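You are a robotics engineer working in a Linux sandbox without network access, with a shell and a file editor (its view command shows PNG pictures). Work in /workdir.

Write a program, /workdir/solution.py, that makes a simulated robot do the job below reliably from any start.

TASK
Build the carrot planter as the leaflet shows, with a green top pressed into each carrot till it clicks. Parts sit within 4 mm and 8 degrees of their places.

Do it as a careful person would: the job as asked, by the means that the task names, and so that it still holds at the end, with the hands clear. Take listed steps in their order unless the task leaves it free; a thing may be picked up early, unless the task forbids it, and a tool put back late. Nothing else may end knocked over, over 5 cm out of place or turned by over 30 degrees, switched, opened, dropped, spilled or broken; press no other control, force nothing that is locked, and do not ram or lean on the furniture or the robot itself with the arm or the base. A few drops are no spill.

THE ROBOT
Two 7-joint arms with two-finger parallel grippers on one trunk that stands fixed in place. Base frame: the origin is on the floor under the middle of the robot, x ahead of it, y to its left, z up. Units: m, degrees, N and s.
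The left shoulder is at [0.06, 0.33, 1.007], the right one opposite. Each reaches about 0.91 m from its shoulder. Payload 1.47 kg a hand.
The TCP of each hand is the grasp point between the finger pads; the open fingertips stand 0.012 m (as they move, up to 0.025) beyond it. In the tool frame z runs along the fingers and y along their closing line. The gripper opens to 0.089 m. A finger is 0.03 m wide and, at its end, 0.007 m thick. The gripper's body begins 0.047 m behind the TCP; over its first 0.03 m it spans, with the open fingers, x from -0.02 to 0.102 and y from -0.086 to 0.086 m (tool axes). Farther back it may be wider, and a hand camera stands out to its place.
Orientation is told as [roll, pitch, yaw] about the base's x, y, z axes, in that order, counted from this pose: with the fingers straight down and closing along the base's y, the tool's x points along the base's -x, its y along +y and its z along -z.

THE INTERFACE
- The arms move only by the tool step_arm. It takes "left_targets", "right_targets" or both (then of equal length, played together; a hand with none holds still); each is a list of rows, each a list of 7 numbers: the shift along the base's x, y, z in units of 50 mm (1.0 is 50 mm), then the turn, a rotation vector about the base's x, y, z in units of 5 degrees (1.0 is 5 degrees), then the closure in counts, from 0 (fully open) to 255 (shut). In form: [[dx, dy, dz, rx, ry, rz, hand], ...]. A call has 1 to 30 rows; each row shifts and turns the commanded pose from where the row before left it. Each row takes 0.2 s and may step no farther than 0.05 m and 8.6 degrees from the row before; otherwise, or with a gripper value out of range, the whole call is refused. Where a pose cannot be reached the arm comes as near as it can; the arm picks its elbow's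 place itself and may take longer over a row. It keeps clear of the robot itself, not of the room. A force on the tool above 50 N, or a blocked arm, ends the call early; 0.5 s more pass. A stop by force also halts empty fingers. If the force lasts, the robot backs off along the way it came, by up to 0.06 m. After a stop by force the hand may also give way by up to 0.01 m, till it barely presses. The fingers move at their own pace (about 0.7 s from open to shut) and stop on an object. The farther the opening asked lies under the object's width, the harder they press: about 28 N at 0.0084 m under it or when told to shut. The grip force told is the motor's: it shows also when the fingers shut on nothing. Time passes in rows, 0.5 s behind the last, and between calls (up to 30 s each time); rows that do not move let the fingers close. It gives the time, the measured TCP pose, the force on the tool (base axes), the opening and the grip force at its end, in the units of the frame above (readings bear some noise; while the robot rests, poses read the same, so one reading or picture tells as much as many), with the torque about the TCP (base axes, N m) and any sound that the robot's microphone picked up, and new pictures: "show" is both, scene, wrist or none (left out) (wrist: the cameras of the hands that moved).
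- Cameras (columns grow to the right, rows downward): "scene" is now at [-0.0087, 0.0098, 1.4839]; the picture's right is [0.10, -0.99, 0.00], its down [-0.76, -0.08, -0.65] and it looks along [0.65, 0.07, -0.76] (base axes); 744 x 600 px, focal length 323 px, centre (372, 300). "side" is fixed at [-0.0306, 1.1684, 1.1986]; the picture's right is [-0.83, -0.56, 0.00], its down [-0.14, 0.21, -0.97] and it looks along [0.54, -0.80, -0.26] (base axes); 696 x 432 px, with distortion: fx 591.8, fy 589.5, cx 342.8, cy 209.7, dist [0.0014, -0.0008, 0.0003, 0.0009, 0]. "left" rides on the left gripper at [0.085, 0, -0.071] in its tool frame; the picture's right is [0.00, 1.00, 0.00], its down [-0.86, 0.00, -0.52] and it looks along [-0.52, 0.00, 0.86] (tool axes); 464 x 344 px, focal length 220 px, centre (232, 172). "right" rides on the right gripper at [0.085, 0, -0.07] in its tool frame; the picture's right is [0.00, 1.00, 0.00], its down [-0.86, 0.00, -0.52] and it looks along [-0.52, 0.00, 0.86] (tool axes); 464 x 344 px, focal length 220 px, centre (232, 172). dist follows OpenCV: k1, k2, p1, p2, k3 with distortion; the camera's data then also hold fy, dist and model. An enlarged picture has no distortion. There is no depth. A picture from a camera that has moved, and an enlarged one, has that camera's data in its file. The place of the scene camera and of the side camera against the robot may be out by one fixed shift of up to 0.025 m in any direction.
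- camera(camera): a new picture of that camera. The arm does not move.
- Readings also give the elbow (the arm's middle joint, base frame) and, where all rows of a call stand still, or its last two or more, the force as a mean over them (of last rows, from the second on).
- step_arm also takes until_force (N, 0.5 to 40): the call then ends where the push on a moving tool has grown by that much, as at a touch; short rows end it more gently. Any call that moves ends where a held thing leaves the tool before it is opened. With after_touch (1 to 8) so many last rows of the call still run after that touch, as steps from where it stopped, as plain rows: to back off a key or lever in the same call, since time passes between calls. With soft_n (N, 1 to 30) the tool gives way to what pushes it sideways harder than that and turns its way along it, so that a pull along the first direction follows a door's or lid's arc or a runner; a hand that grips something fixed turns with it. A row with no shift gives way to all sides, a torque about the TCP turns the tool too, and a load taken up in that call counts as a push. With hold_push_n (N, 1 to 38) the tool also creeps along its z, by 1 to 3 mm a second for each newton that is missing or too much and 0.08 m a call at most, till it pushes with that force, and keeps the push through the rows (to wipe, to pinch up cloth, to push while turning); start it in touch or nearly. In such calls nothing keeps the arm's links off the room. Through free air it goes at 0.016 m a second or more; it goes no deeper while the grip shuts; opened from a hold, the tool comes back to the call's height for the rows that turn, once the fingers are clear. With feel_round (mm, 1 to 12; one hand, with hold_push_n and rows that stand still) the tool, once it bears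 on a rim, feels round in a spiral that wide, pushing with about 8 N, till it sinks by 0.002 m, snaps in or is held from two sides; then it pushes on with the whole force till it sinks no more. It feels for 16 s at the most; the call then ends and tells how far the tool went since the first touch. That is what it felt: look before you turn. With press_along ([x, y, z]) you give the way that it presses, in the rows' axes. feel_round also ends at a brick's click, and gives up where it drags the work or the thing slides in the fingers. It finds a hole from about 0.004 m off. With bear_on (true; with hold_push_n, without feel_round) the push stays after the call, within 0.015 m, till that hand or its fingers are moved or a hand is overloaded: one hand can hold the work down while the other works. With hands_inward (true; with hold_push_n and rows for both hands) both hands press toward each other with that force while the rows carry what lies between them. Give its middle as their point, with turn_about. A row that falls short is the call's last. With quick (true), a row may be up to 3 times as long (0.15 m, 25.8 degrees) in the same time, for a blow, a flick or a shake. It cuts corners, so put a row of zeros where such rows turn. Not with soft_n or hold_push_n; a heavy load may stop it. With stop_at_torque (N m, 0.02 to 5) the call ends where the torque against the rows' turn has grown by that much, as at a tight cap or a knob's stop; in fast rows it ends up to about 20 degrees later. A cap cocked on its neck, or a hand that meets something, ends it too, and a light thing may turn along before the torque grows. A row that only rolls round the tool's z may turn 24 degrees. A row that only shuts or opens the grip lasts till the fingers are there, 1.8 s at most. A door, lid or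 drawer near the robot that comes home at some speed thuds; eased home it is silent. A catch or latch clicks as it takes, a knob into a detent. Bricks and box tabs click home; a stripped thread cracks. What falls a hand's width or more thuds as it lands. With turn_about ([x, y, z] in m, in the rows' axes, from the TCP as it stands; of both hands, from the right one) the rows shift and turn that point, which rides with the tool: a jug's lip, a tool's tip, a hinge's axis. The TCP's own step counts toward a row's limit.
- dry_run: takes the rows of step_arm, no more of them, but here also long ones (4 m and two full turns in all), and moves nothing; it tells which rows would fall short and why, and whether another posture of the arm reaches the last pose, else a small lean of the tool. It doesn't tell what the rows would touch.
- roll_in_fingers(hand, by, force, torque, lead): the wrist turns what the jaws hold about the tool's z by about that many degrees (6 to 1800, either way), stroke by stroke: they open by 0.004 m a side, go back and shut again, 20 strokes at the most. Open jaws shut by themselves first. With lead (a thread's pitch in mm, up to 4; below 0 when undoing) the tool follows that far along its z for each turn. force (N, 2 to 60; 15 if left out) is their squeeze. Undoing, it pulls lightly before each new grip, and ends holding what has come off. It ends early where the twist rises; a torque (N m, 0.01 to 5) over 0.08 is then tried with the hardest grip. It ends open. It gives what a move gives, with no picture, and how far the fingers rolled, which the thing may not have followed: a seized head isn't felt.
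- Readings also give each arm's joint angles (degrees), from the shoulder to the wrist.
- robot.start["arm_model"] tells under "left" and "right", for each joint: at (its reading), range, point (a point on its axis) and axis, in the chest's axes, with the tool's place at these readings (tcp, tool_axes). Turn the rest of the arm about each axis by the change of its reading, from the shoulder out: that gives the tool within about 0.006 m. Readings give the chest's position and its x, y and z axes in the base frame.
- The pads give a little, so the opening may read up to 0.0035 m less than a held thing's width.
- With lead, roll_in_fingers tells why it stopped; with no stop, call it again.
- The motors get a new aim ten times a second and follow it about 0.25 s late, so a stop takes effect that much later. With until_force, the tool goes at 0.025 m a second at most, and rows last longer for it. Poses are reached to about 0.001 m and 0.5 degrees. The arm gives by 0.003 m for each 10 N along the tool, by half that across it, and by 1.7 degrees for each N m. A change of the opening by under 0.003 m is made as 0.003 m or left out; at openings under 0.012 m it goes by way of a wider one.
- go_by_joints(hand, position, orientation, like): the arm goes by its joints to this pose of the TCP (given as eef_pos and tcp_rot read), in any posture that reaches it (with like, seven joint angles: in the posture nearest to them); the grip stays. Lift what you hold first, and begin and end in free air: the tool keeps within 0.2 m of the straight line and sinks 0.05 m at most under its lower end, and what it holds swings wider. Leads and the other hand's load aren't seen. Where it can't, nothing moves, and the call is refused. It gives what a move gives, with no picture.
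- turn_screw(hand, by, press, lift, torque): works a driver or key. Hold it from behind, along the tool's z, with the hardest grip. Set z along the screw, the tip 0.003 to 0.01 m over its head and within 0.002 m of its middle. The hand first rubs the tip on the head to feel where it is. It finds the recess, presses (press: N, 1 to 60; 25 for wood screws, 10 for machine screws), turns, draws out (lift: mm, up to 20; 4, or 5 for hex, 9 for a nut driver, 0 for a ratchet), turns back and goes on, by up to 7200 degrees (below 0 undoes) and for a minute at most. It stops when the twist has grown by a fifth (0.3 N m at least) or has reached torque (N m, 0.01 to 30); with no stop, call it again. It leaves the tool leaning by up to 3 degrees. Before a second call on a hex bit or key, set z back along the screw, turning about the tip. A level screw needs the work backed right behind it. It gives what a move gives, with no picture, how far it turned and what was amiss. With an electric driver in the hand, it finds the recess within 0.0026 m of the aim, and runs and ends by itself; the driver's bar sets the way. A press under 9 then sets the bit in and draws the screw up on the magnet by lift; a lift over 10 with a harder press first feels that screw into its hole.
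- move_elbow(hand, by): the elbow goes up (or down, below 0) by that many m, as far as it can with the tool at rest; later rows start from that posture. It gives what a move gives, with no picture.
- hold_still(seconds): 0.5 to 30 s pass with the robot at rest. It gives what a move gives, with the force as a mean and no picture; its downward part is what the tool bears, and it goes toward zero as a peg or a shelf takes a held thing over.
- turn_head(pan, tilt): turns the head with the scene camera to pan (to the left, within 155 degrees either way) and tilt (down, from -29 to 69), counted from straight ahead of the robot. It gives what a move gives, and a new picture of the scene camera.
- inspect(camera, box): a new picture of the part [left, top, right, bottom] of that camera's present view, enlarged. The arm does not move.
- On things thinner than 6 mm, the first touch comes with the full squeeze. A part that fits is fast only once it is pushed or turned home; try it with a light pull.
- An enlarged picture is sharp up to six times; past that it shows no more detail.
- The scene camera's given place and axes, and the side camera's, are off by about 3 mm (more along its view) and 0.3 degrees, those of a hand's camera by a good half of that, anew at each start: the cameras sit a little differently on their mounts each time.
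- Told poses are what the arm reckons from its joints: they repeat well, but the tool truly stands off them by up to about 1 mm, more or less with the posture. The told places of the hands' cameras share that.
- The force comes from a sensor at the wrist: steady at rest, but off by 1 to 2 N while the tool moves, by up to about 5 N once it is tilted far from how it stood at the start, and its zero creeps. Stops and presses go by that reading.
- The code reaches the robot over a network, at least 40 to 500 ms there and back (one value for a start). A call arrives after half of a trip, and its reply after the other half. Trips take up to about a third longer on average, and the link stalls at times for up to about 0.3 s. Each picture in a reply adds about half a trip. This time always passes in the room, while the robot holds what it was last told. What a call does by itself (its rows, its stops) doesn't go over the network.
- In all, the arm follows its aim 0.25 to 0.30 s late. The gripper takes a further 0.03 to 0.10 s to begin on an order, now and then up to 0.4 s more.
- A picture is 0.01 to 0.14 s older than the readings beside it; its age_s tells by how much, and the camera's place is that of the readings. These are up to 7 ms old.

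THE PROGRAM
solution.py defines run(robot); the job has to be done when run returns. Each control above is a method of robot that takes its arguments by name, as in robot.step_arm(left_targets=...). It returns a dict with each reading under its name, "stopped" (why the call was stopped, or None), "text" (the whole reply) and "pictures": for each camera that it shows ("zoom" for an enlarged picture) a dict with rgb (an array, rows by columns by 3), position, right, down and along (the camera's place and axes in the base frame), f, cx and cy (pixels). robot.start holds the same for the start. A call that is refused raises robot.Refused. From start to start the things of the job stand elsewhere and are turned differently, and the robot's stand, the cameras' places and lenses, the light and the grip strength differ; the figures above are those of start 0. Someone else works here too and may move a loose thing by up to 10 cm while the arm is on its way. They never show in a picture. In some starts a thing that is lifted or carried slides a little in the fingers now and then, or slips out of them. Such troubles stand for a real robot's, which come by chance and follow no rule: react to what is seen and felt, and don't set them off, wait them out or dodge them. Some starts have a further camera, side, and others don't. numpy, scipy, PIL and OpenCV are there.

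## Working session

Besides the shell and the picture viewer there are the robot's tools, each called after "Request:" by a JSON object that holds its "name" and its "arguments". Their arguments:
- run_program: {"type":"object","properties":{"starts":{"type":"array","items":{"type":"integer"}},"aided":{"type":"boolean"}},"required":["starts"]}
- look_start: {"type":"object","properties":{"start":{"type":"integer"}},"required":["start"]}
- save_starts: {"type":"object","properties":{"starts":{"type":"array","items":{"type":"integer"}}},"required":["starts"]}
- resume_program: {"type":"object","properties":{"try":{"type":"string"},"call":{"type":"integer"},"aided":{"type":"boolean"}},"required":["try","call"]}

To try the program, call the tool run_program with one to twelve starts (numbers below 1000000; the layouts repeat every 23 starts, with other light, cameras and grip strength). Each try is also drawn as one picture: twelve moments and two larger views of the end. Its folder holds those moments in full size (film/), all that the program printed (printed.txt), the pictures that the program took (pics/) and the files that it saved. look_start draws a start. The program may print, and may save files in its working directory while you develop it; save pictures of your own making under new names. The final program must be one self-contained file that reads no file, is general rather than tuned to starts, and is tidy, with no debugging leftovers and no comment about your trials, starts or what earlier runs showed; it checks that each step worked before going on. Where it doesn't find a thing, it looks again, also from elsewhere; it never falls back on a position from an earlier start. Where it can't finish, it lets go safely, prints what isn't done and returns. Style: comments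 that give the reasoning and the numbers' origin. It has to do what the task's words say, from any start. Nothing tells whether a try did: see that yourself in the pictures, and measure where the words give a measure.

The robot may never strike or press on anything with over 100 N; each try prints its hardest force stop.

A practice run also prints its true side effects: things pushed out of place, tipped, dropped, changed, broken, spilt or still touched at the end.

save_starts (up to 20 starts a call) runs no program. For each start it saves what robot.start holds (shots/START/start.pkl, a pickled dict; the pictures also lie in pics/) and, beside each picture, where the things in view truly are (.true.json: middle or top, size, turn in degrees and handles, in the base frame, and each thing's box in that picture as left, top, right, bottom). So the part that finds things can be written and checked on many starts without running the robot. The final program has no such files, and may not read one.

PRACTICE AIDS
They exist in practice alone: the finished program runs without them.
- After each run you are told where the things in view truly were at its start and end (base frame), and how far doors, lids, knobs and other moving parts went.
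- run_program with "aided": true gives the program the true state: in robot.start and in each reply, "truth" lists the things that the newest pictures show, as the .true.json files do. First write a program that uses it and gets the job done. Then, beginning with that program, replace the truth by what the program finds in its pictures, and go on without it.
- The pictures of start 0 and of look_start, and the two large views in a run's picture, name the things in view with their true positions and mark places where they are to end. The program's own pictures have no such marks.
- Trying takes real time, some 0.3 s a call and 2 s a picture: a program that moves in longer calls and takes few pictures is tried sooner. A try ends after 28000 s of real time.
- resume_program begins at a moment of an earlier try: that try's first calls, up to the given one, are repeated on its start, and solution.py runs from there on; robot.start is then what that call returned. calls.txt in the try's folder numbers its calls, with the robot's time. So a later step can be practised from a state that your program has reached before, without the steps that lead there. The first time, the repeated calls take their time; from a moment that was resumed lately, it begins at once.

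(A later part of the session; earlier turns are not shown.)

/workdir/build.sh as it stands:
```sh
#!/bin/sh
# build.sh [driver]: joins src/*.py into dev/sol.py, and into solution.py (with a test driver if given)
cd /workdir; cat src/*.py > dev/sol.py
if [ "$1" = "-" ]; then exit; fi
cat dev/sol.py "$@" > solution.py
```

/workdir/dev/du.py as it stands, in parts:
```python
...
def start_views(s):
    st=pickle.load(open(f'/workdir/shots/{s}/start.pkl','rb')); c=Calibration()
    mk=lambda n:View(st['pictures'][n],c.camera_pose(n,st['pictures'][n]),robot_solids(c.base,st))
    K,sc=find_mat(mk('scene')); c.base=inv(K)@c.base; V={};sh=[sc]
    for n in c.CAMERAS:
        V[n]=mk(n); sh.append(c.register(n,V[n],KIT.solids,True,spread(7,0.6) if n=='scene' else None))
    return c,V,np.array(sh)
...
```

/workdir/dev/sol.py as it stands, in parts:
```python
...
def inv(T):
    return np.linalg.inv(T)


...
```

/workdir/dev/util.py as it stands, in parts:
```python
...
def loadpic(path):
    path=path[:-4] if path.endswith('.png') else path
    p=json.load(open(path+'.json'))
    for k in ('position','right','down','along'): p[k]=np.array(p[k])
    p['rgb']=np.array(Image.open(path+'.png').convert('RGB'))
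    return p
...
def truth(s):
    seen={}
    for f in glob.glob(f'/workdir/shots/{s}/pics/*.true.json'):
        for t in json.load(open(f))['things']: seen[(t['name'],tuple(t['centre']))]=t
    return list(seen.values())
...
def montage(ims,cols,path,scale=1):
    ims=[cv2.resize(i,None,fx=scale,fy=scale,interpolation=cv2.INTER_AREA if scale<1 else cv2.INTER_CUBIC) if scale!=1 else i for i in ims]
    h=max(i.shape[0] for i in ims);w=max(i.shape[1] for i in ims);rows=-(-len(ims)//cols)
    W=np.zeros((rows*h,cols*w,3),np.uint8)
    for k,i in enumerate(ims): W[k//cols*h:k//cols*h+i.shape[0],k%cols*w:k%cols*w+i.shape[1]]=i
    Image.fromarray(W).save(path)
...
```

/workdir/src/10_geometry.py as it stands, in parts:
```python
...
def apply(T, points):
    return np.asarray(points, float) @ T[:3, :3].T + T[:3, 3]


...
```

```bash
cd /workdir && cat dev/du.py dev/util.py dev/explore_base.py dev/t2.py; ls shots runs runs/*; ls shots/0 shots/0/pics; ls start0 start0/pics pics
```

```text
import pickle,glob,time,json,sys
from util import loadpic,montage,truth
from sol import *
np.set_printoptions(precision=2,suppress=True,linewidth=170)
def robot_solids(B,r):
    S=[]
    for h in HANDS:
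        F=B@link_frames(h,np.array(r[h+'_joint angles']))
        S+=[placed(T,s) for T,s in zip(F,LINKS[h]+[hand_solids(r[h+'_opening']*1000)])]
    return np.concatenate(S)
def start_views(s):
    st=pickle.load(open(f'/workdir/shots/{s}/start.pkl','rb')); c=Calibration()
    mk=lambda n:View(st['pictures'][n],c.camera_pose(n,st['pictures'][n]),robot_solids(c.base,st))
    K,sc=find_mat(mk('scene')); c.base=inv(K)@c.base; V={};sh=[sc]
    for n in c.CAMERAS:
        V[n]=mk(n); sh.append(c.register(n,V[n],KIT.solids,True,spread(7,0.6) if n=='scene' else None))
    return c,V,np.array(sh)
def overlay(view,items,solids=KIT.solids,s=1):
    im=cv2.resize(np.clip(view.rgb,0,255).astype(np.uint8),None,fx=s,fy=s,interpolation=cv2.INTER_CUBIC)
    for shape,T in items:
        for u,v in view.project(expected_edges(view,shape,T,solids)[0])[0]*s: im[int(v):int(v)+1+(s>1),int(u):int(u)+1+(s>1)]=(255,0,255) if shape is not KIT else (0,255,255)
    return im
import json, glob, pickle, numpy as np, cv2
from PIL import Image
from kin import *
np.set_printoptions(precision=4,suppress=True,linewidth=170)
def loadpic(path):
    path=path[:-4] if path.endswith('.png') else path
    p=json.load(open(path+'.json'))
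    for k in ('position','right','down','along'): p[k]=np.array(p[k])
    p['rgb']=np.array(Image.open(path+'.png').convert('RGB'))
    return p
def proj(p,X):
    d=np.asarray(X)-p['position']; z=d@p['along']
    return np.stack([p['cx']+p['f']*(d@p['right'])/z,p['cy']+p.get('fy',p['f'])*(d@p['down'])/z],-1)
def ray(p,uv):
    uv=np.asarray(uv,float)
    return p['along']+((uv[...,0:1]-p['cx'])/p['f'])*p['right']+((uv[...,1:2]-p['cy'])/p.get('fy',p['f']))*p['down']
def onz(p,uv,z):
    r=ray(p,uv); return p['position']+r*((z-p['position'][2])/r[...,2:3])
def truth(s):
    seen={}
    for f in glob.glob(f'/workdir/shots/{s}/pics/*.true.json'):
        for t in json.load(open(f))['things']: seen[(t['name'],tuple(t['centre']))]=t
    return list(seen.values())
def kit_of(things):
    # provisional frame: origin on the soil board's place + 0.2 ahead, z on the mat
    b=[t for t in things if t['name']=='soil board'][0]; g=[t for t in things if t['name']=='garden sign'][0]
    d=np.array(g['centre'][:2])-b['centre'][:2]
    yaw=np.degrees(np.arctan2(d[1],d[0])-np.arctan2(-0.29,0.2465))
    R=rot(EZ,yaw)
    return pose(np.array([*b['centre'][:2],0.748])+R@[0.2,0,0],R)
def ortho(p,K,z,xr,yr,mm):
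    xs=np.arange(xr[1],xr[0],-mm/1000);ys=np.arange(yr[1],yr[0],-mm/1000)
    X,Y=np.meshgrid(xs,ys,indexing='ij')
    uv=proj(p,apply(K,np.stack([X,Y,np.full_like(X,z)],-1))).astype(np.float32)-0.5
    return cv2.remap(p['rgb'],uv[...,0],uv[...,1],cv2.INTER_CUBIC)
def montage(ims,cols,path,scale=1):
    ims=[cv2.resize(i,None,fx=scale,fy=scale,interpolation=cv2.INTER_AREA if scale<1 else cv2.INTER_CUBIC) if scale!=1 else i for i in ims]
    h=max(i.shape[0] for i in ims);w=max(i.shape[1] for i in ims);rows=-(-len(ims)//cols)
    W=np.zeros((rows*h,cols*w,3),np.uint8)
    for k,i in enumerate(ims): W[k//cols*h:k//cols*h+i.shape[0],k%cols*w:k%cols*w+i.shape[1]]=i
    Image.fromarray(W).save(path)
def tri(obs):
    A=np.zeros((3,3));b=np.zeros(3)
    for p,uv in obs:
        d=unit(ray(p,uv));M=np.eye(3)-np.outer(d,d);A+=M;b+=M@p['position']
    X=np.linalg.solve(A,b)
    return X,max(np.linalg.norm(np.cross(X-p['position'],unit(ray(p,uv)))) for p,uv in obs)
def gridded(im,xr,yr,mm,step):
    im=im.copy()
    for y in np.arange(np.ceil(yr[0]/step)*step,yr[1],step):
        u=int(round((yr[1]-y)*1000/mm)); cv2.line(im,(u,0),(u,8),(255,0,0),1); im[::6,min(u,im.shape[1]-1)]=(255,0,0); cv2.putText(im,f'{y*1000:.0f}',(u-10,20),0,0.35,(255,0,255))
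    for x in np.arange(np.ceil(xr[0]/step)*step,xr[1],step):
        v=int(round((xr[1]-x)*1000/mm)); im[min(v,im.shape[0]-1),::6]=(255,0,0); cv2.putText(im,f'{x*1000:.0f}',(2,v),0,0.35,(255,0,255))
    return im
def calpics():
    G=pickle.load(open('/workdir/dev/groups7.pkl','rb')); D,K,Cs=pickle.load(open('/workdir/dev/fit7.pkl','rb')); out=[];i=0
    for g in G:
        out.append([])
        for f in g:
            p=loadpic(f);C=Cs[i];i+=1
            p.update(position=C[:3,3],right=C[:3,0],down=C[:3,1],along=C[:3,2]);out[-1].append(p)
    return out,K
def orthom(ps,*a):
    im=ortho(ps[0],*a)
    for p in ps[1:]:
        m=ortho(dict(p,rgb=np.full_like(p['rgb'],255)),*a)>254; im=np.where(m,ortho(p,*a),im)
    return im
import pickle, time
CAM = pose([0.085, 0, -0.0705], np.array([[0, 1, 0], [-0.857, 0, -0.515], [-0.515, 0, 0.857]]).T)
class Bot:
    def __init__(s, robot):
        s.robot, s.r, s.log = robot, robot.start, []
        s.grip = {h: 0 for h in HANDS}
        s.cmd = {h: s.T(h) for h in HANDS}
        s.log.append(("start", {}, {k: v for k, v in s.r.items() if k != "pictures"}))
    def call(s, name, **kw):
        t = time.time()
        r = getattr(s.robot, name)(**kw)
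        s.log.append((name, kw, {k: v for k, v in r.items() if k != "pictures"}, time.time() - t))
        if "left_eef_pos" in r: s.r = r
        if r.get("stopped"): print("STOP", len(s.log) - 1, name, r["stopped"])
        return r
    def save(s): pickle.dump(s.log, open("log.pkl", "wb"))
    def T(s, h): return pose(s.r[h + "_eef_pos"], Rotation.from_euler("xyz", s.r[h + "_tcp_rot"], degrees=True).as_matrix() @ DOWN)
    def q(s, h): return np.array(s.r[h + "_joint angles"])
    def best(s, h, T):
        Q = postures(h, T)
        if not len(Q): return 1e9, None
        _, e, w, R3, R4, R6 = forward(h, Q)
        c = -e[:, 2] * 10 + np.abs(Q - s.q(h)).sum(1) / 400 + np.maximum(0, 15 - np.minimum(Q - Q_LOW, Q_HIGH - Q)).sum(1) / 10 + np.maximum(0, 40 - Q[:, 3]) / 10
        if h == "right": c += np.maximum(0, -0.33 - e[:, 1]) * 20
        i = c.argmin(); return c[i], Q[i]
    def go(s, h, Ts):
        c, q = min((s.best(h, T) for T in Ts), key=lambda a: a[0])
        if q is None: print("unreachable"); return False
        T = forward(h, q)[0]
        try:
            r = s.call("go_by_joints", hand=h, position=T[:3, 3].tolist(), orientation=Rotation.from_matrix(T[:3, :3] @ DOWN).as_euler("xyz", degrees=True).tolist(), like=q.tolist())
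        except s.robot.Refused as e:
            print("refused", e, q.round(), s.q(h)); return False
        s.cmd[h] = T
        print(len(s.log) - 1, h, "t", r["t"], "q", q.round(1), "dq", (s.q(h) - q).round(1), "dp", ((s.T(h) - T)[:3, 3] * 1000).round(1), "real", round(s.log[-1][3], 1))
        return True
    def look(s, h, eye, at, rolls=range(0, 360, 30), aim=(0, -0.25, 1)):
        d = unit(np.subtract(at, eye))
        R0 = Rotation.align_vectors([d], [unit(aim)])[0].as_matrix()
        Ts = [pose(eye, rot(d, a) @ R0) @ inv(CAM) for a in rolls]
        for T in Ts: T[:3, :3] = Rotation.from_matrix(T[:3, :3]).as_matrix()
        Ts = [T for T in Ts if T[2, 2] < -0.5 and T[0, 2] > -0.2]
        return s.go(h, Ts)
    def line(s, h, T, step=0.04, **kw):
        d = T[:3, 3] - s.cmd[h][:3, 3]; w = Rotation.from_matrix(T[:3, :3] @ s.cmd[h][:3, :3].T).as_rotvec(degrees=True)
        n = int(max(1, np.ceil(np.linalg.norm(d) / step), np.ceil(np.linalg.norm(w) / 7)))
        r = s.call("step_arm", **{h + "_targets": [[*(d / n / 0.05).tolist(), *(w / n / 5).tolist(), s.grip[h]]] * n}, **kw)
        s.cmd[h] = s.T(h) if r["stopped"] else T.copy()
        return r
    def jaws(s, h, c):
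        s.grip[h] = c
        return s.call("step_arm", **{h + "_targets": [[0, 0, 0, 0, 0, 0, c]]})
def run(robot):
    np.set_printoptions(suppress=True, linewidth=200, precision=4)
    b = Bot(robot)
    K = pose([0.6274, 0.027, 0.748], rot(EZ, 0.13))
    def tool(p, z, x): 
        z = unit(z); y = unit(np.cross(z, x)); return pose(p, np.array([np.cross(y, z), y, z]).T)
    try:
        # right gripper shown to the scene camera square on
        eye = np.array(robot.start["pictures"]["scene"]["position"]); 
        b.go("left", [tool([0.45, 0.45, 1.0], -EZ, EX)])
        p = np.array([0.50, 0.10, 1.0]); d = unit(p - [0, 0.06, 0] - eye); z = unit(EY - d * d[1])
        for x in (-d, np.cross(d, z), d):
            if b.go("right", [tool(p, z, x)]):
                for c in (0, 170):
                    r = b.jaws("right", c); print(c, r["right_opening"])
                    b.call("inspect", camera="scene", box=[340, 190, 520, 335])
        b.call("camera", camera="scene"); b.call("camera", camera="side")
        for c in (255, 240, 230, 220, 200, 150, 100, 50, 25, 0):
            r = b.jaws("right", c); print(c, r["right_opening"], r["right_gripper_force"], r["t"], end=" | ")
        print()
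        b.go("right", [tool([0.40, -0.25, 1.0], -EZ, EX)])
        b.call("camera", camera="scene"); b.call("camera", camera="side")
        for pan, tilt in ((-70, 45), (70, 45)):
            b.call("turn_head", pan=pan, tilt=tilt)
        b.call("turn_head", pan=5, tilt=50)
        # elbow drift in straight moves
        for q in ([10, 10, -10, 110, 0, 60, 0], [60, 30, -60, 110, 40, 60, 0], [-20, 40, 60, 100, -50, 70, 60]):
            T = forward("left", np.array(q, float))[0]
            print("tcp", T[:3, 3])
            if T[2, 3] < 0.9: continue
            b.call("go_by_joints", hand="left", position=T[:3, 3].tolist(), orientation=Rotation.from_matrix(T[:3, :3] @ DOWN).as_euler("xyz", degrees=True).tolist(), like=q)
            b.cmd["left"] = T
            print(b.q("left"), b.r["left_elbow"])
            for dz, st in ((0.06, 0.003), (0, 0.003), (0.06, 0.02), (0, 0.02)):
                b.line("left", pose([0, 0, dz]) @ T, st); print("  ", b.q("left"), b.r["left_elbow"], (b.T("left") - b.cmd["left"])[:3, 3] * 1000)
            b.call("hold_still", seconds=1); print("   rest", (b.T("left") - b.cmd["left"])[:3, 3] * 1000)
        # feel the finger's back against the left front post's outer (v+) top edge
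        b.jaws("left", 255)
        b.go("left", [K @ tool([-0.026, 0.21, 0.20], -EZ, -EX), K @ tool([-0.026, 0.21, 0.20], -EZ, -EX + 0.01 * EY)])
        R = b.cmd["left"][:3, :3]
        def at(p): return pose(apply(K, p), R)
        def rep(n): print(n, (apply(inv(K), b.T("left")[:3, 3]) * 1000).round(1), b.r["left_ft_force"], b.r["left_opening"])
        b.line("left", at([-0.026, 0.148, 0.112])); rep("above")
        r = b.line("left", at([-0.026, 0.148, 0.100]), 0.0005, until_force=2.5); rep("tip"); print(r["text"][-420:])
        b.line("left", at([-0.026, 0.148, 0.115])); b.line("left", at([-0.026, 0.20, 0.115]))
        for depth, v0 in ((4, 0.168), (12, 0.171), (22, 0.175), (34, 0.180), (44, 0.187)):
            z = 0.082 + 0.0244 - depth / 1000
            b.line("left", at([-0.026, 0.20, z])); b.line("left", at([-0.026, v0, z]))
            b.line("left", at([-0.026, v0 - 0.0179, z]), 0.0006, until_force=2.5); rep(depth)
            b.line("left", at([-0.026, 0.20, z]))
        b.line("left", at([-0.026, 0.20, 0.2]))
    finally:
        b.save()
runs:
002_start0
003_start0
004_start7
005_start7

runs/002_start0:
film.png
printed.txt
solution.py

runs/003_start0:
calls.txt
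film.png
pics
printed.txt
solution.py

runs/004_start7:
calls.txt
film
film.png
log.pkl
pics
printed.txt
solution.py

runs/005_start7:
calls.txt
film
film.png
log.pkl
pics
printed.txt
solution.py

shots:
0
1
10
11
12
2
23
24
25
26
27
28
29
3
30
4
46
47
48
49
5
50
51
52
6
7
8
9
shots/0:
pics
start.pkl

shots/0/pics:
000_left.json
000_left.png
000_left.true.json
000_right.json
000_right.png
000_right.true.json
000_scene.json
000_scene.png
000_scene.true.json
000_side.json
000_side.png
000_side.true.json
pics:
m1.png
m2.png

start0:
pics

start0/pics:
000_left.json
000_left.png
000_right.json
000_right.png
000_scene.json
000_scene.png
000_side.json
000_side.png
```

View /workdir/start0/pics/000_scene.png

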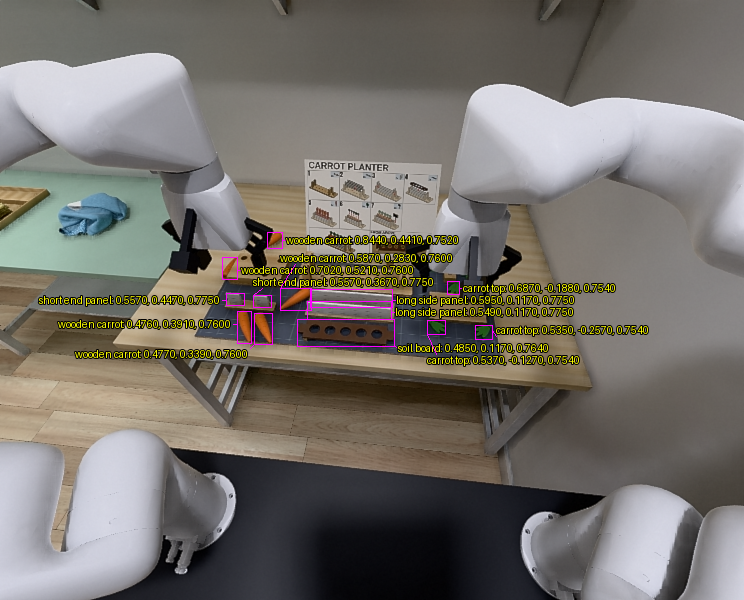

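```bash
cd /workdir && ls runs/003_start0/pics | grep png | tr '\n' ' '; echo; cat runs/003_start0/calls.txt | cut -c1-150 | head -40; echo;  ls runs/004_start7/pics | grep png | tr '\n' ' '; cat shots/0/pics/000_scene.true.json | head -c 1500
```

```text
002_zoom.png 006_zoom.png 007_zoom.png 008_zoom.png 009_zoom.png 011_zoom.png 012_zoom.png 
1 1.1 s step_arm
2 1.2 s inspect
3 1.3 s inspect
4 1.4 s inspect
5 1.5 s inspect
6 1.6 s inspect
7 1.8 s inspect
8 1.8 s inspect
9 1.9 s inspect
10 2.0 s inspect
11 2.1 s inspect
12 2.2 s inspect

000_left.png 000_right.png 000_scene.png 000_side.png 002_left.png 003_zoom.png 004_zoom.png 005_zoom.png 006_zoom.png 009_left.png 010_zoom.png 011_zoom.png 012_zoom.png 013_zoom.png 015_left.png 016_zoom.png 017_zoom.png 018_zoom.png 020_zoom.png 022_left.png 023_zoom.png 024_zoom.png 025_zoom.png 026_zoom.png 029_left.png 030_zoom.png 031_zoom.png 032_zoom.png 033_zoom.png 035_left.png 036_zoom.png 037_zoom.png 039_zoom.png 040_zoom.png 042_left.png 043_zoom.png 044_zoom.png 045_zoom.png 046_zoom.png 049_left.png 050_zoom.png 051_zoom.png 052_zoom.png 053_zoom.png 056_left.png 057_zoom.png 058_zoom.png 059_zoom.png 060_zoom.png 062_right.png 063_zoom.png 064_zoom.png 065_zoom.png 066_zoom.png 069_right.png 070_zoom.png 071_zoom.png 072_zoom.png 073_zoom.png 076_right.png 077_zoom.png 078_zoom.png 079_zoom.png 080_zoom.png 083_right.png 084_zoom.png 085_zoom.png 086_zoom.png 087_zoom.png 089_right.png 090_zoom.png 091_zoom.png 093_zoom.png 094_zoom.png 096_right.png 097_zoom.png 098_zoom.png 099_zoom.png 100_zoom.png 103_right.png 104_zoom.png 105_zoom.png 106_zoom.png 107_zoom.png 110_right.png 111_zoom.png 112_zoom.png 113_zoom.png 114_zoom.png 115_scene.png 116_zoom.png 117_zoom.png 118_zoom.png {"time_s": 0.0, "things": [{"name":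 "long side panel", "centre": [0.595, 0.117, 0.775], "size": [0.232, 0.006, 0.054], "yaw": -90.0, "tilt": 0, "foot_top_z": [0.748, 0.802], "box": [310, 289, 392, 307]}, {"name": "short end panel", "centre": [0.557, 0.367, 0.775], "size": [0.039, 0.006, 0.054], "yaw": -90.0, "tilt": 0, "foot_top_z": [0.748, 0.802], "box": [253, 295, 271, 307]}, {"name": "long side panel", "centre": [0.549, 0.117, 0.775], "size": [0.232, 0.006, 0.054], "yaw": -90.0, "tilt": 0, "foot_top_z": [0.748, 0.802], "box": [307, 301, 391, 319]}, {"name": "short end panel", "centre": [0.557, 0.447, 0.775], "size": [0.039, 0.006, 0.054], "yaw": -90.0, "tilt": 0, "foot_top_z": [0.748, 0.802], "box": [226, 293, 244, 305]}, {"name": "soil board", "centre": [0.485, 0.117, 0.764], "size": [0.258, 0.058, 0.008], "yaw": -90.0, "tilt": 0, "foot_top_z": [0.76, 0.768], "box": [297, 319, 394, 346]}, {"name": "wooden carrot", "centre": [0.702, 0.521, 0.76], "size": [0.029, 0.029, 0.1], "yaw": -88.0, "tilt": 85, "foot_top_z": [0.738, 0.782], "box": [222, 257, 237, 279]}, {"name": "wooden carrot", "centre": [0.844, 0.441, 0.752], "size": [0.029, 0.029, 0.1], "yaw": -107.0, "tilt": 85, "foot_top_z": [0.73, 0.774], "box": [267, 232, 282, 248]}, {"name": "wooden carrot", "centre": [0.476, 0.391, 0.76], "size": [0.029, 0.029, 0.1], "yaw": 122.0, "tilt": 85, "foot_top_z": [0.739, 0.782], "box": [237, 311, 251, 343]}, {"name": "wooden carrot", "centre": [0.477, 0.339, 0.76], "size": [0.029, 
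```

```bash
cd /workdir/dev && python -c "
from util import *
ims=[np.array(Image.open(f'/workdir/runs/003_start0/pics/{n}_zoom.png').convert('RGB')) for n in ('002','006','007','008','009','011','012')]
print([i.shape for i in ims])
montage(ims,3,'/workdir/pics/m1.png',0.7)
"
```

```text
[(600, 744, 3), (600, 744, 3), (600, 744, 3), (600, 744, 3), (600, 744, 3), (434, 696, 3), (434, 696, 3)]
```

View /workdir/pics/m1.png

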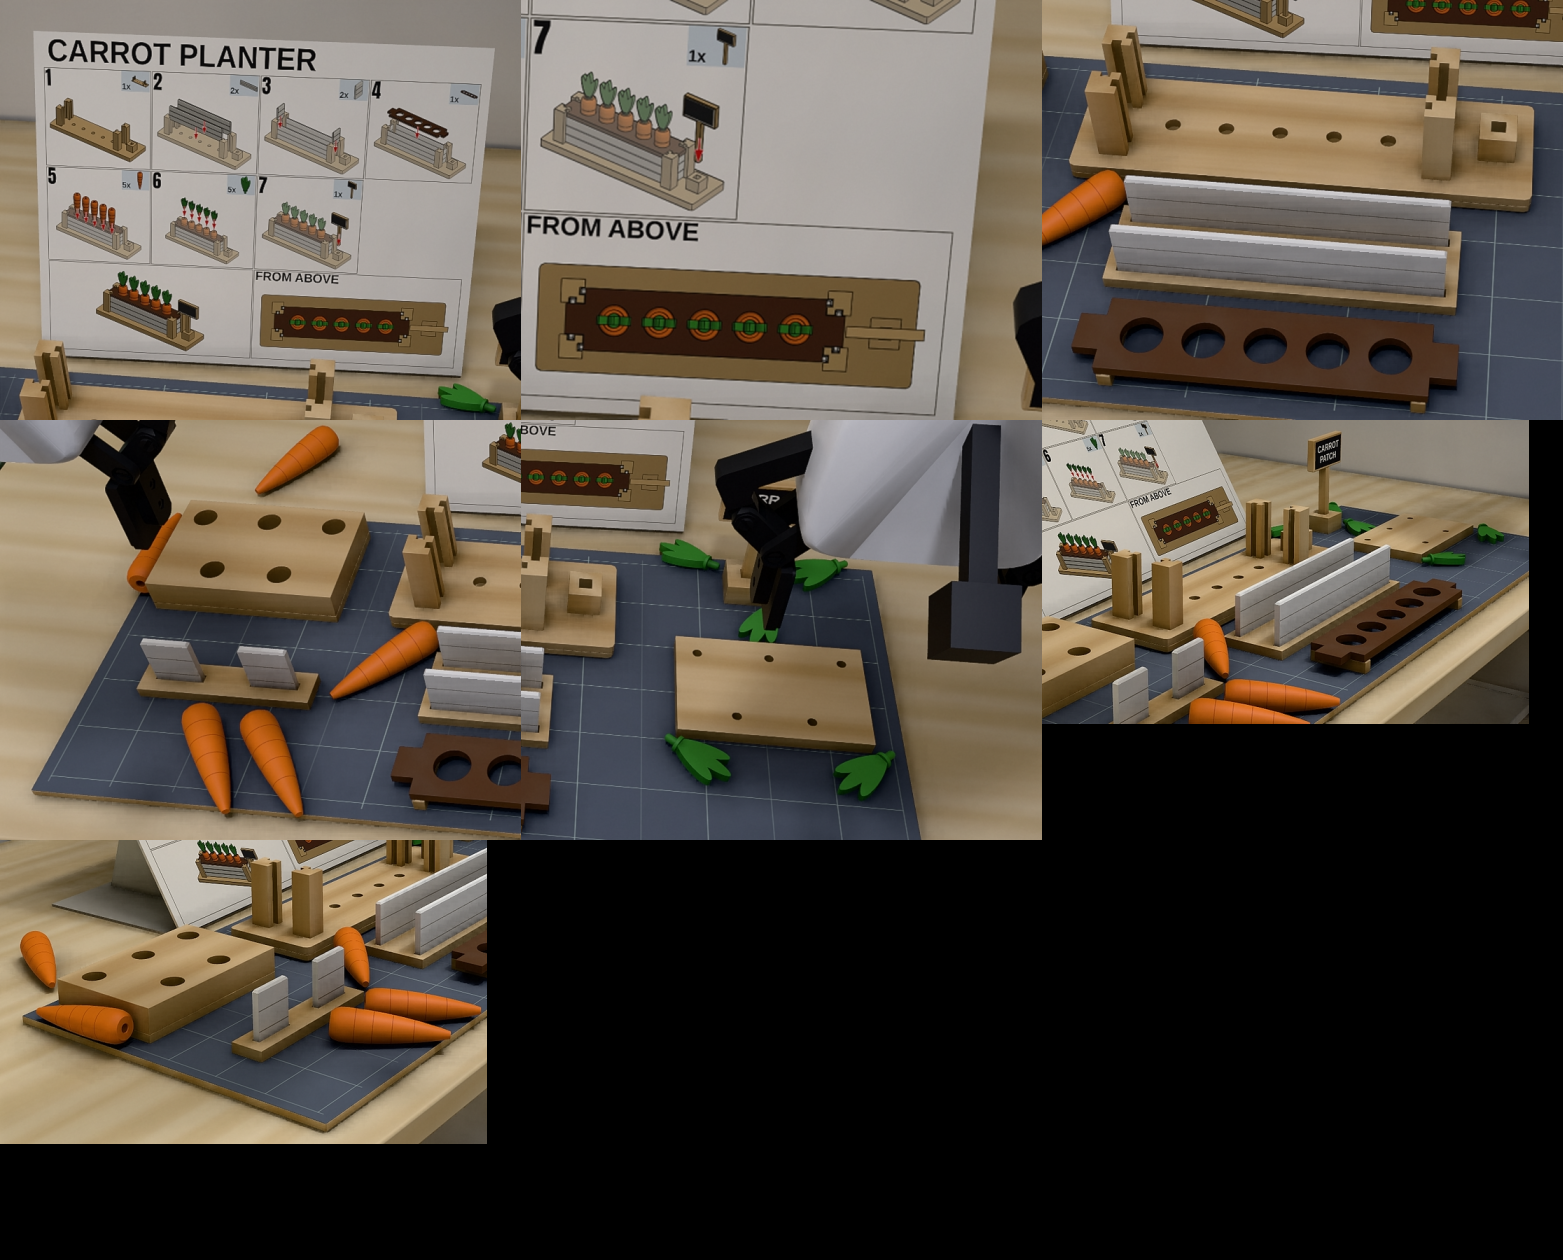

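```bash
cd /workdir && ./build.sh - && cd dev && cat > c1.py <<'E'
from du import *
import os
res={}
for s in sorted(map(int,os.listdir('../shots'))):
    t=time.time();c,V,sh=start_views(s)
    th=truth(s)
    P={n:[apply(c.base,np.array(t['centre'])*1000) for t in th if t['name']==n] for n in ('soil board','garden sign','wooden carrot','carrot top','short end panel','long side panel')}
    print(s,sh,'soil',P['soil board'][0].round(1),'sign',[p.round(1) for p in P['garden sign']],inv(c.base)[:3,3].round(0),round(np.degrees(np.arctan2(c.base[0,1],c.base[0,0])),1),len(P['wooden carrot']),len(P['carrot top']))
    res[s]=(c.base,th)
pickle.dump(res,open('starts.pkl','wb'))
E
python c1.py
```

```text
0 [0.58 0.86 0.87 0.95] soil [-199.     0.    15.7] sign [array([  47.8, -289.3,   62.7])] [684. 116. 748.] -0.2 5 5
1 [0.53 0.86 0.82 0.95] soil [-200.7    0.    15.6] sign [array([  46.9, -289.7,   62.6])] [684.  -2. 748.] 1.1 5 5
2 [0.58 0.86 0.76 0.87] soil [-201.7   -0.5   16.7] sign [array([  45. , -290.3,   63.7])] [715. 131. 747.] 3.1 5 5
3 [0.73 0.86 0.86 0.9 ] soil [-202.2   -1.3   14.9] sign [array([  45.8, -290.4,   61.9])] [605.  30. 749.] -5.9 5 5
4 [0.65 0.88 0.86 0.95] soil [-201.3   -1.4   15.3] sign [array([  44.7, -291.8,   62.2])] [695.  58. 749.] -5.3 5 5
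5 [0.66 0.86 0.83 0.97] soil [-201.1    0.6   15.8] sign [array([  45.2, -288.9,   62.8])] [654.  61. 748.] -5.0 5 5
6 [0.68 0.88 0.9  0.88] soil [-200.4   -1.2   14.4] sign [array([  47.1, -291.5,   61.4])] [599.  12. 750.] 7.0 5 5
7 [0.64 0.87 0.84 0.65] soil [-202.9   -0.9   15.8] sign [array([  43.2, -291.7,   62.8])] [629.  29. 748.] 0.2 5 5
8 [0.72 0.88 0.87 0.87] soil [-203.7   -1.4   16.2] sign [array([  42.8, -290.6,   63.2])] [587. -88. 748.] -5.6 5 5
9 [0.57 0.86 0.63 0.68] soil [-201.2   -0.5   17.5] sign [array([  45.3, -291.2,   64.5])] [ 699. -102.  746.] -5.8 5 5
10 [0.71 0.87 0.63 0.79] soil [-204.8   -0.4   17.3] sign [array([  42.2, -290.4,   64.3])] [600.  77. 747.] 1.8 5 5
11 [0.67 0.89 0.73 0.76] soil [-203.5   -0.4   18.3] sign [array([  44.2, -290.4,   65.3])] [602.  60. 746.] -3.6 5 5
12 [0.75 0.89 0.95 0.95] soil [-201.5   -0.9   16.2] sign [array([  46.8, -289.9,   63.2])] [ 593. -105.  748.] -4.1 5 5
23 [0.6  0.89 0.91 0.72] soil [-202.7    1.9   15.9] sign [array([  43.2, -288.1,   62.9])] [688. 115. 748.] 0.0 5 5
24 [0.6  0.91 0.67 0.96] soil [-204.2    2.2   17.3] sign [array([  42.5, -288.3,   64.3])] [687.  -4. 747.] 1.3 5 5
25 [0.59 0.87 0.78 0.83] soil [-200.6   -2.1   16.8] sign [array([  45.6, -292.3,   63.8])] [714. 133. 747.] 3.2 5 5
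26 [0.7  0.82 0.75 0.81] soil [-205.8   -2.    16.5] sign [array([  41.4, -291.7,   63.5])] [609.  30. 748.] -5.7 5 5
27 [0.68 0.89 0.88 0.7 ] soil [-203.5   -0.5   16.4] sign [array([  42.3, -291. ,   63.4])] [697.  57. 748.] -5.3 5 5
28 [0.67 0.88 0.83 0.68] soil [-203.4   -1.1   16.5] sign [array([  42.6, -290.9,   63.5])] [657.  63. 748.] -5.0 5 5
29 [0.6  0.89 0.8  0.96] soil [-204.3   -0.6   17. ] sign [array([  42.1, -291.8,   64. ])] [603.  12. 747.] 7.2 5 5
30 [0.69 0.86 0.83 0.91] soil [-203.1    2.2   15.3] sign [array([  43.6, -288.1,   62.3])] [629.  25. 749.] 0.1 5 5
46 [0.61 0.91 0.75 0.86] soil [-202.6    1.7   16.9] sign [array([  43.5, -288.3,   63.8])] [688. 115. 747.] -0.0 5 5
47 [0.64 0.88 0.83 0.94] soil [-201.8   -1.    15.5] sign [array([  45.5, -290.9,   62.5])] [685.  -1. 748.] 1.1 5 5
48 [0.48 0.87 0.84 0.85] soil [-200.3   -1.6   14.1] sign [array([  47.4, -290.5,   61.1])] [714. 132. 750.] 2.9 5 5
49 [0.7  0.87 0.76 0.96] soil [-204.9   -0.6   17.9] sign [array([  42.9, -289.9,   65. ])] [608.  29. 746.] -5.9 5 5
50 [0.59 0.87 0.88 0.88] soil [-202.3   -1.3   16.2] sign [array([  45.4, -291. ,   63.2])] [695.  57. 748.] -5.5 5 5
51 [0.63 0.88 0.86 0.67] soil [-202.8    0.1   13.7] sign [array([  42.4, -290.4,   60.7])] [656.  62. 750.] -4.8 5 5
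52 [0.61 0.89 0.82 0.95] soil [-204.6   -1.4   17.4] sign [array([  43.2, -291.4,   64.4])] [603.  12. 747.] 6.9 5 5
```

```bash
cd /workdir/dev && python -c "
from util import *
ims=[]
for s in (8,9,10,11,12,23,24,25,26,46,47,48):
    im=np.array(Image.open(f'/workdir/shots/{s}/pics/000_scene.png').convert('RGB'))[170:400,130:600].copy()
    im=cv2.resize(im,None,fx=1.4,fy=1.4,interpolation=cv2.INTER_CUBIC)
    cv2.putText(im,str(s),(5,25),0,0.8,(255,0,0),2);ims.append(im)
montage(ims,3,'/workdir/pics/m1.png')
"
```

```text
(no output)
```

View /workdir/pics/m1.png

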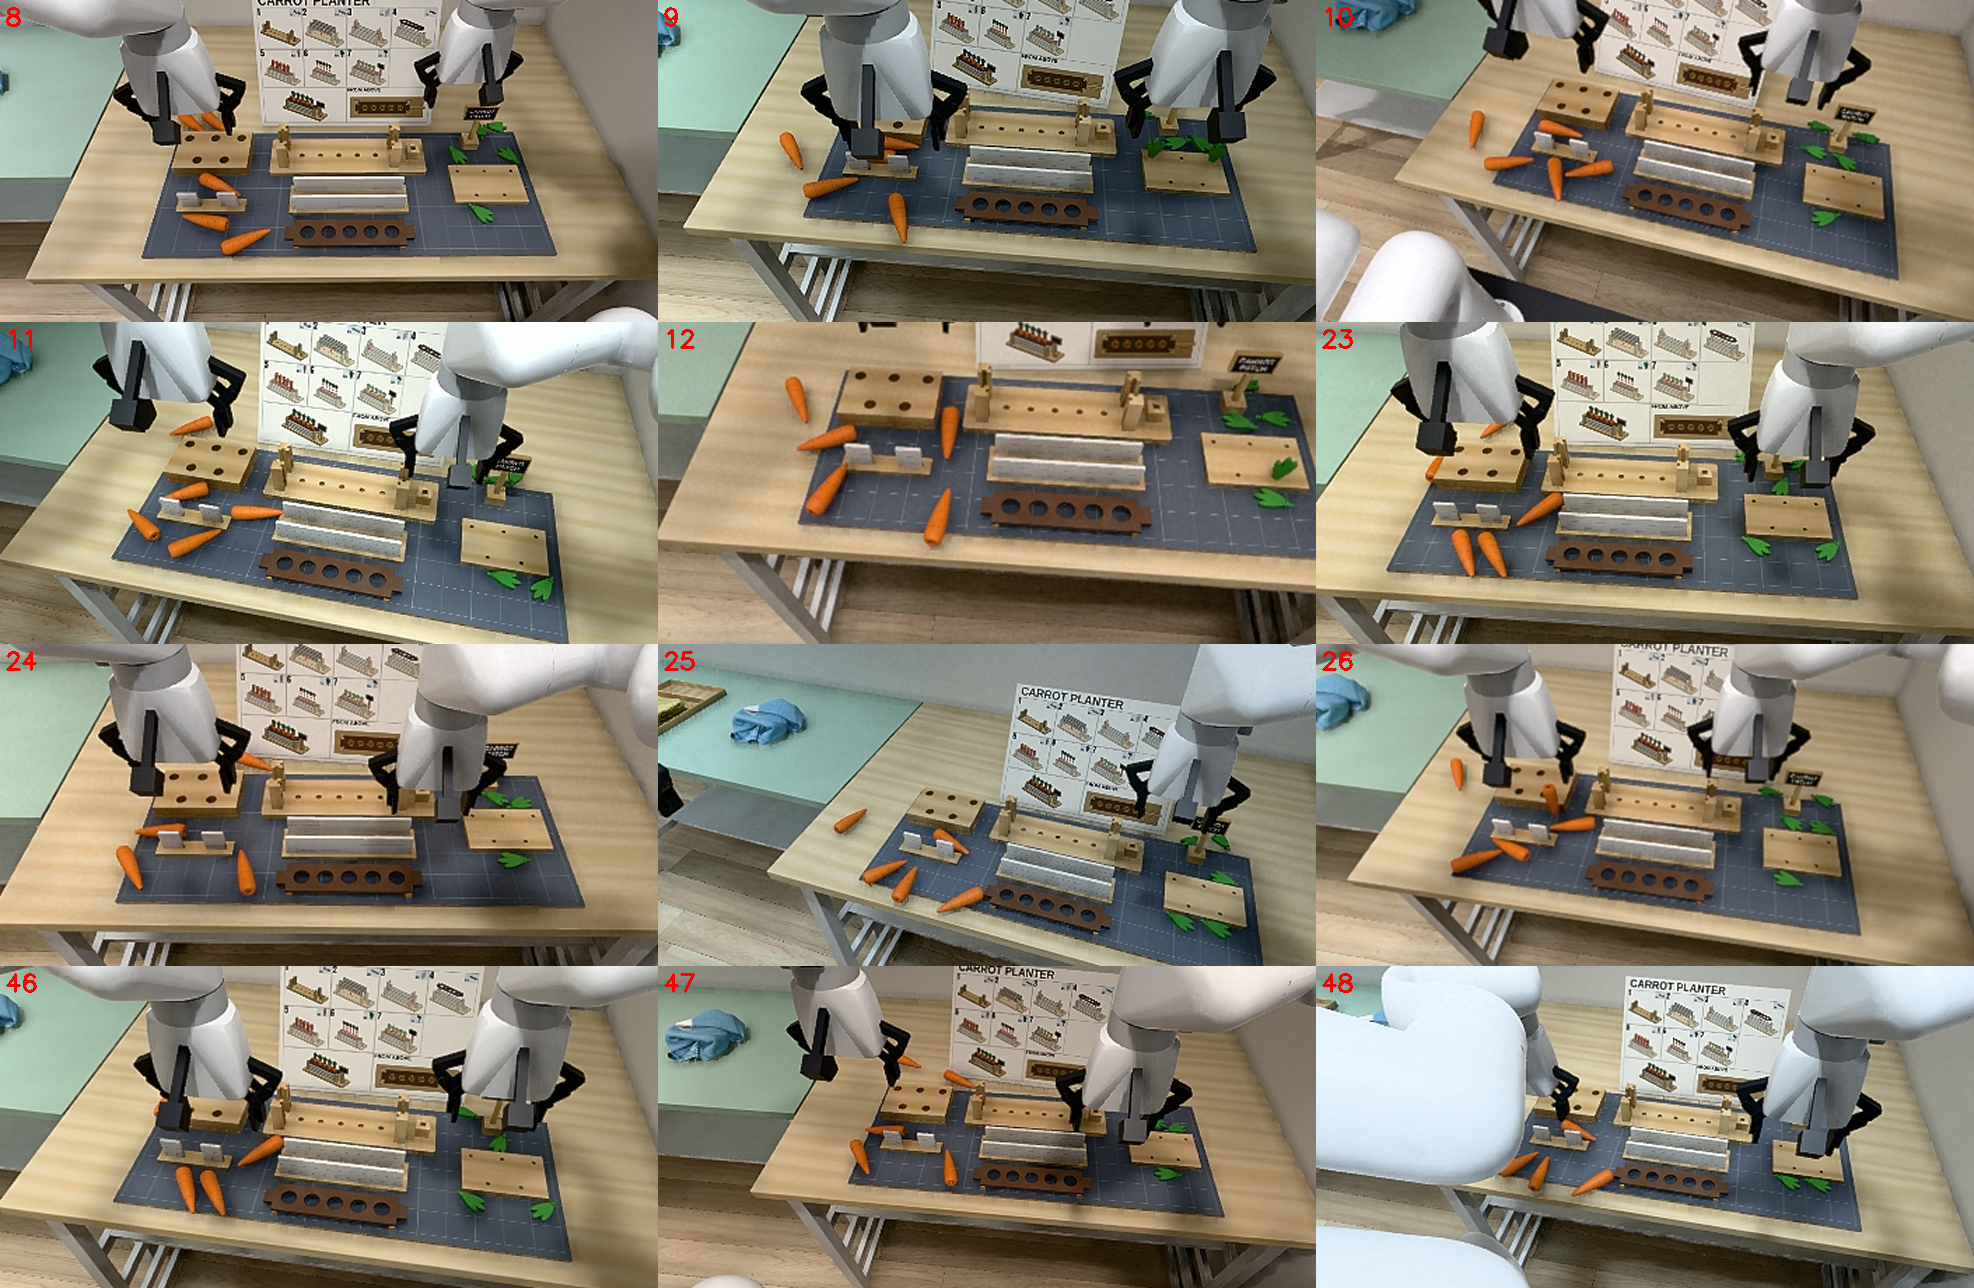

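```bash
cd /workdir/dev && python -c "
from util import *
G=pickle.load(open('/workdir/dev/groups7.pkl','rb'))
ims=[]
for gi,g in enumerate(G):
  for f in g:
    im=cv2.resize(loadpic(f)['rgb'],(232,172),interpolation=cv2.INTER_AREA)
    cv2.putText(im,f'{gi}:'+f.split('/')[-1][:3],(5,15),0,0.5,(255,0,0),1);ims.append(im)
montage(ims,8,'/workdir/pics/m1.png')
print(loadpic(G[0][0]).keys(), loadpic(G[0][0])['rgb'].shape,loadpic(G[0][0])['f'])
"
```

```text
dict_keys(['position', 'right', 'down', 'along', 'f', 'cx', 'cy', 'age_s', 'rgb']) (344, 464, 3) 219.8
```

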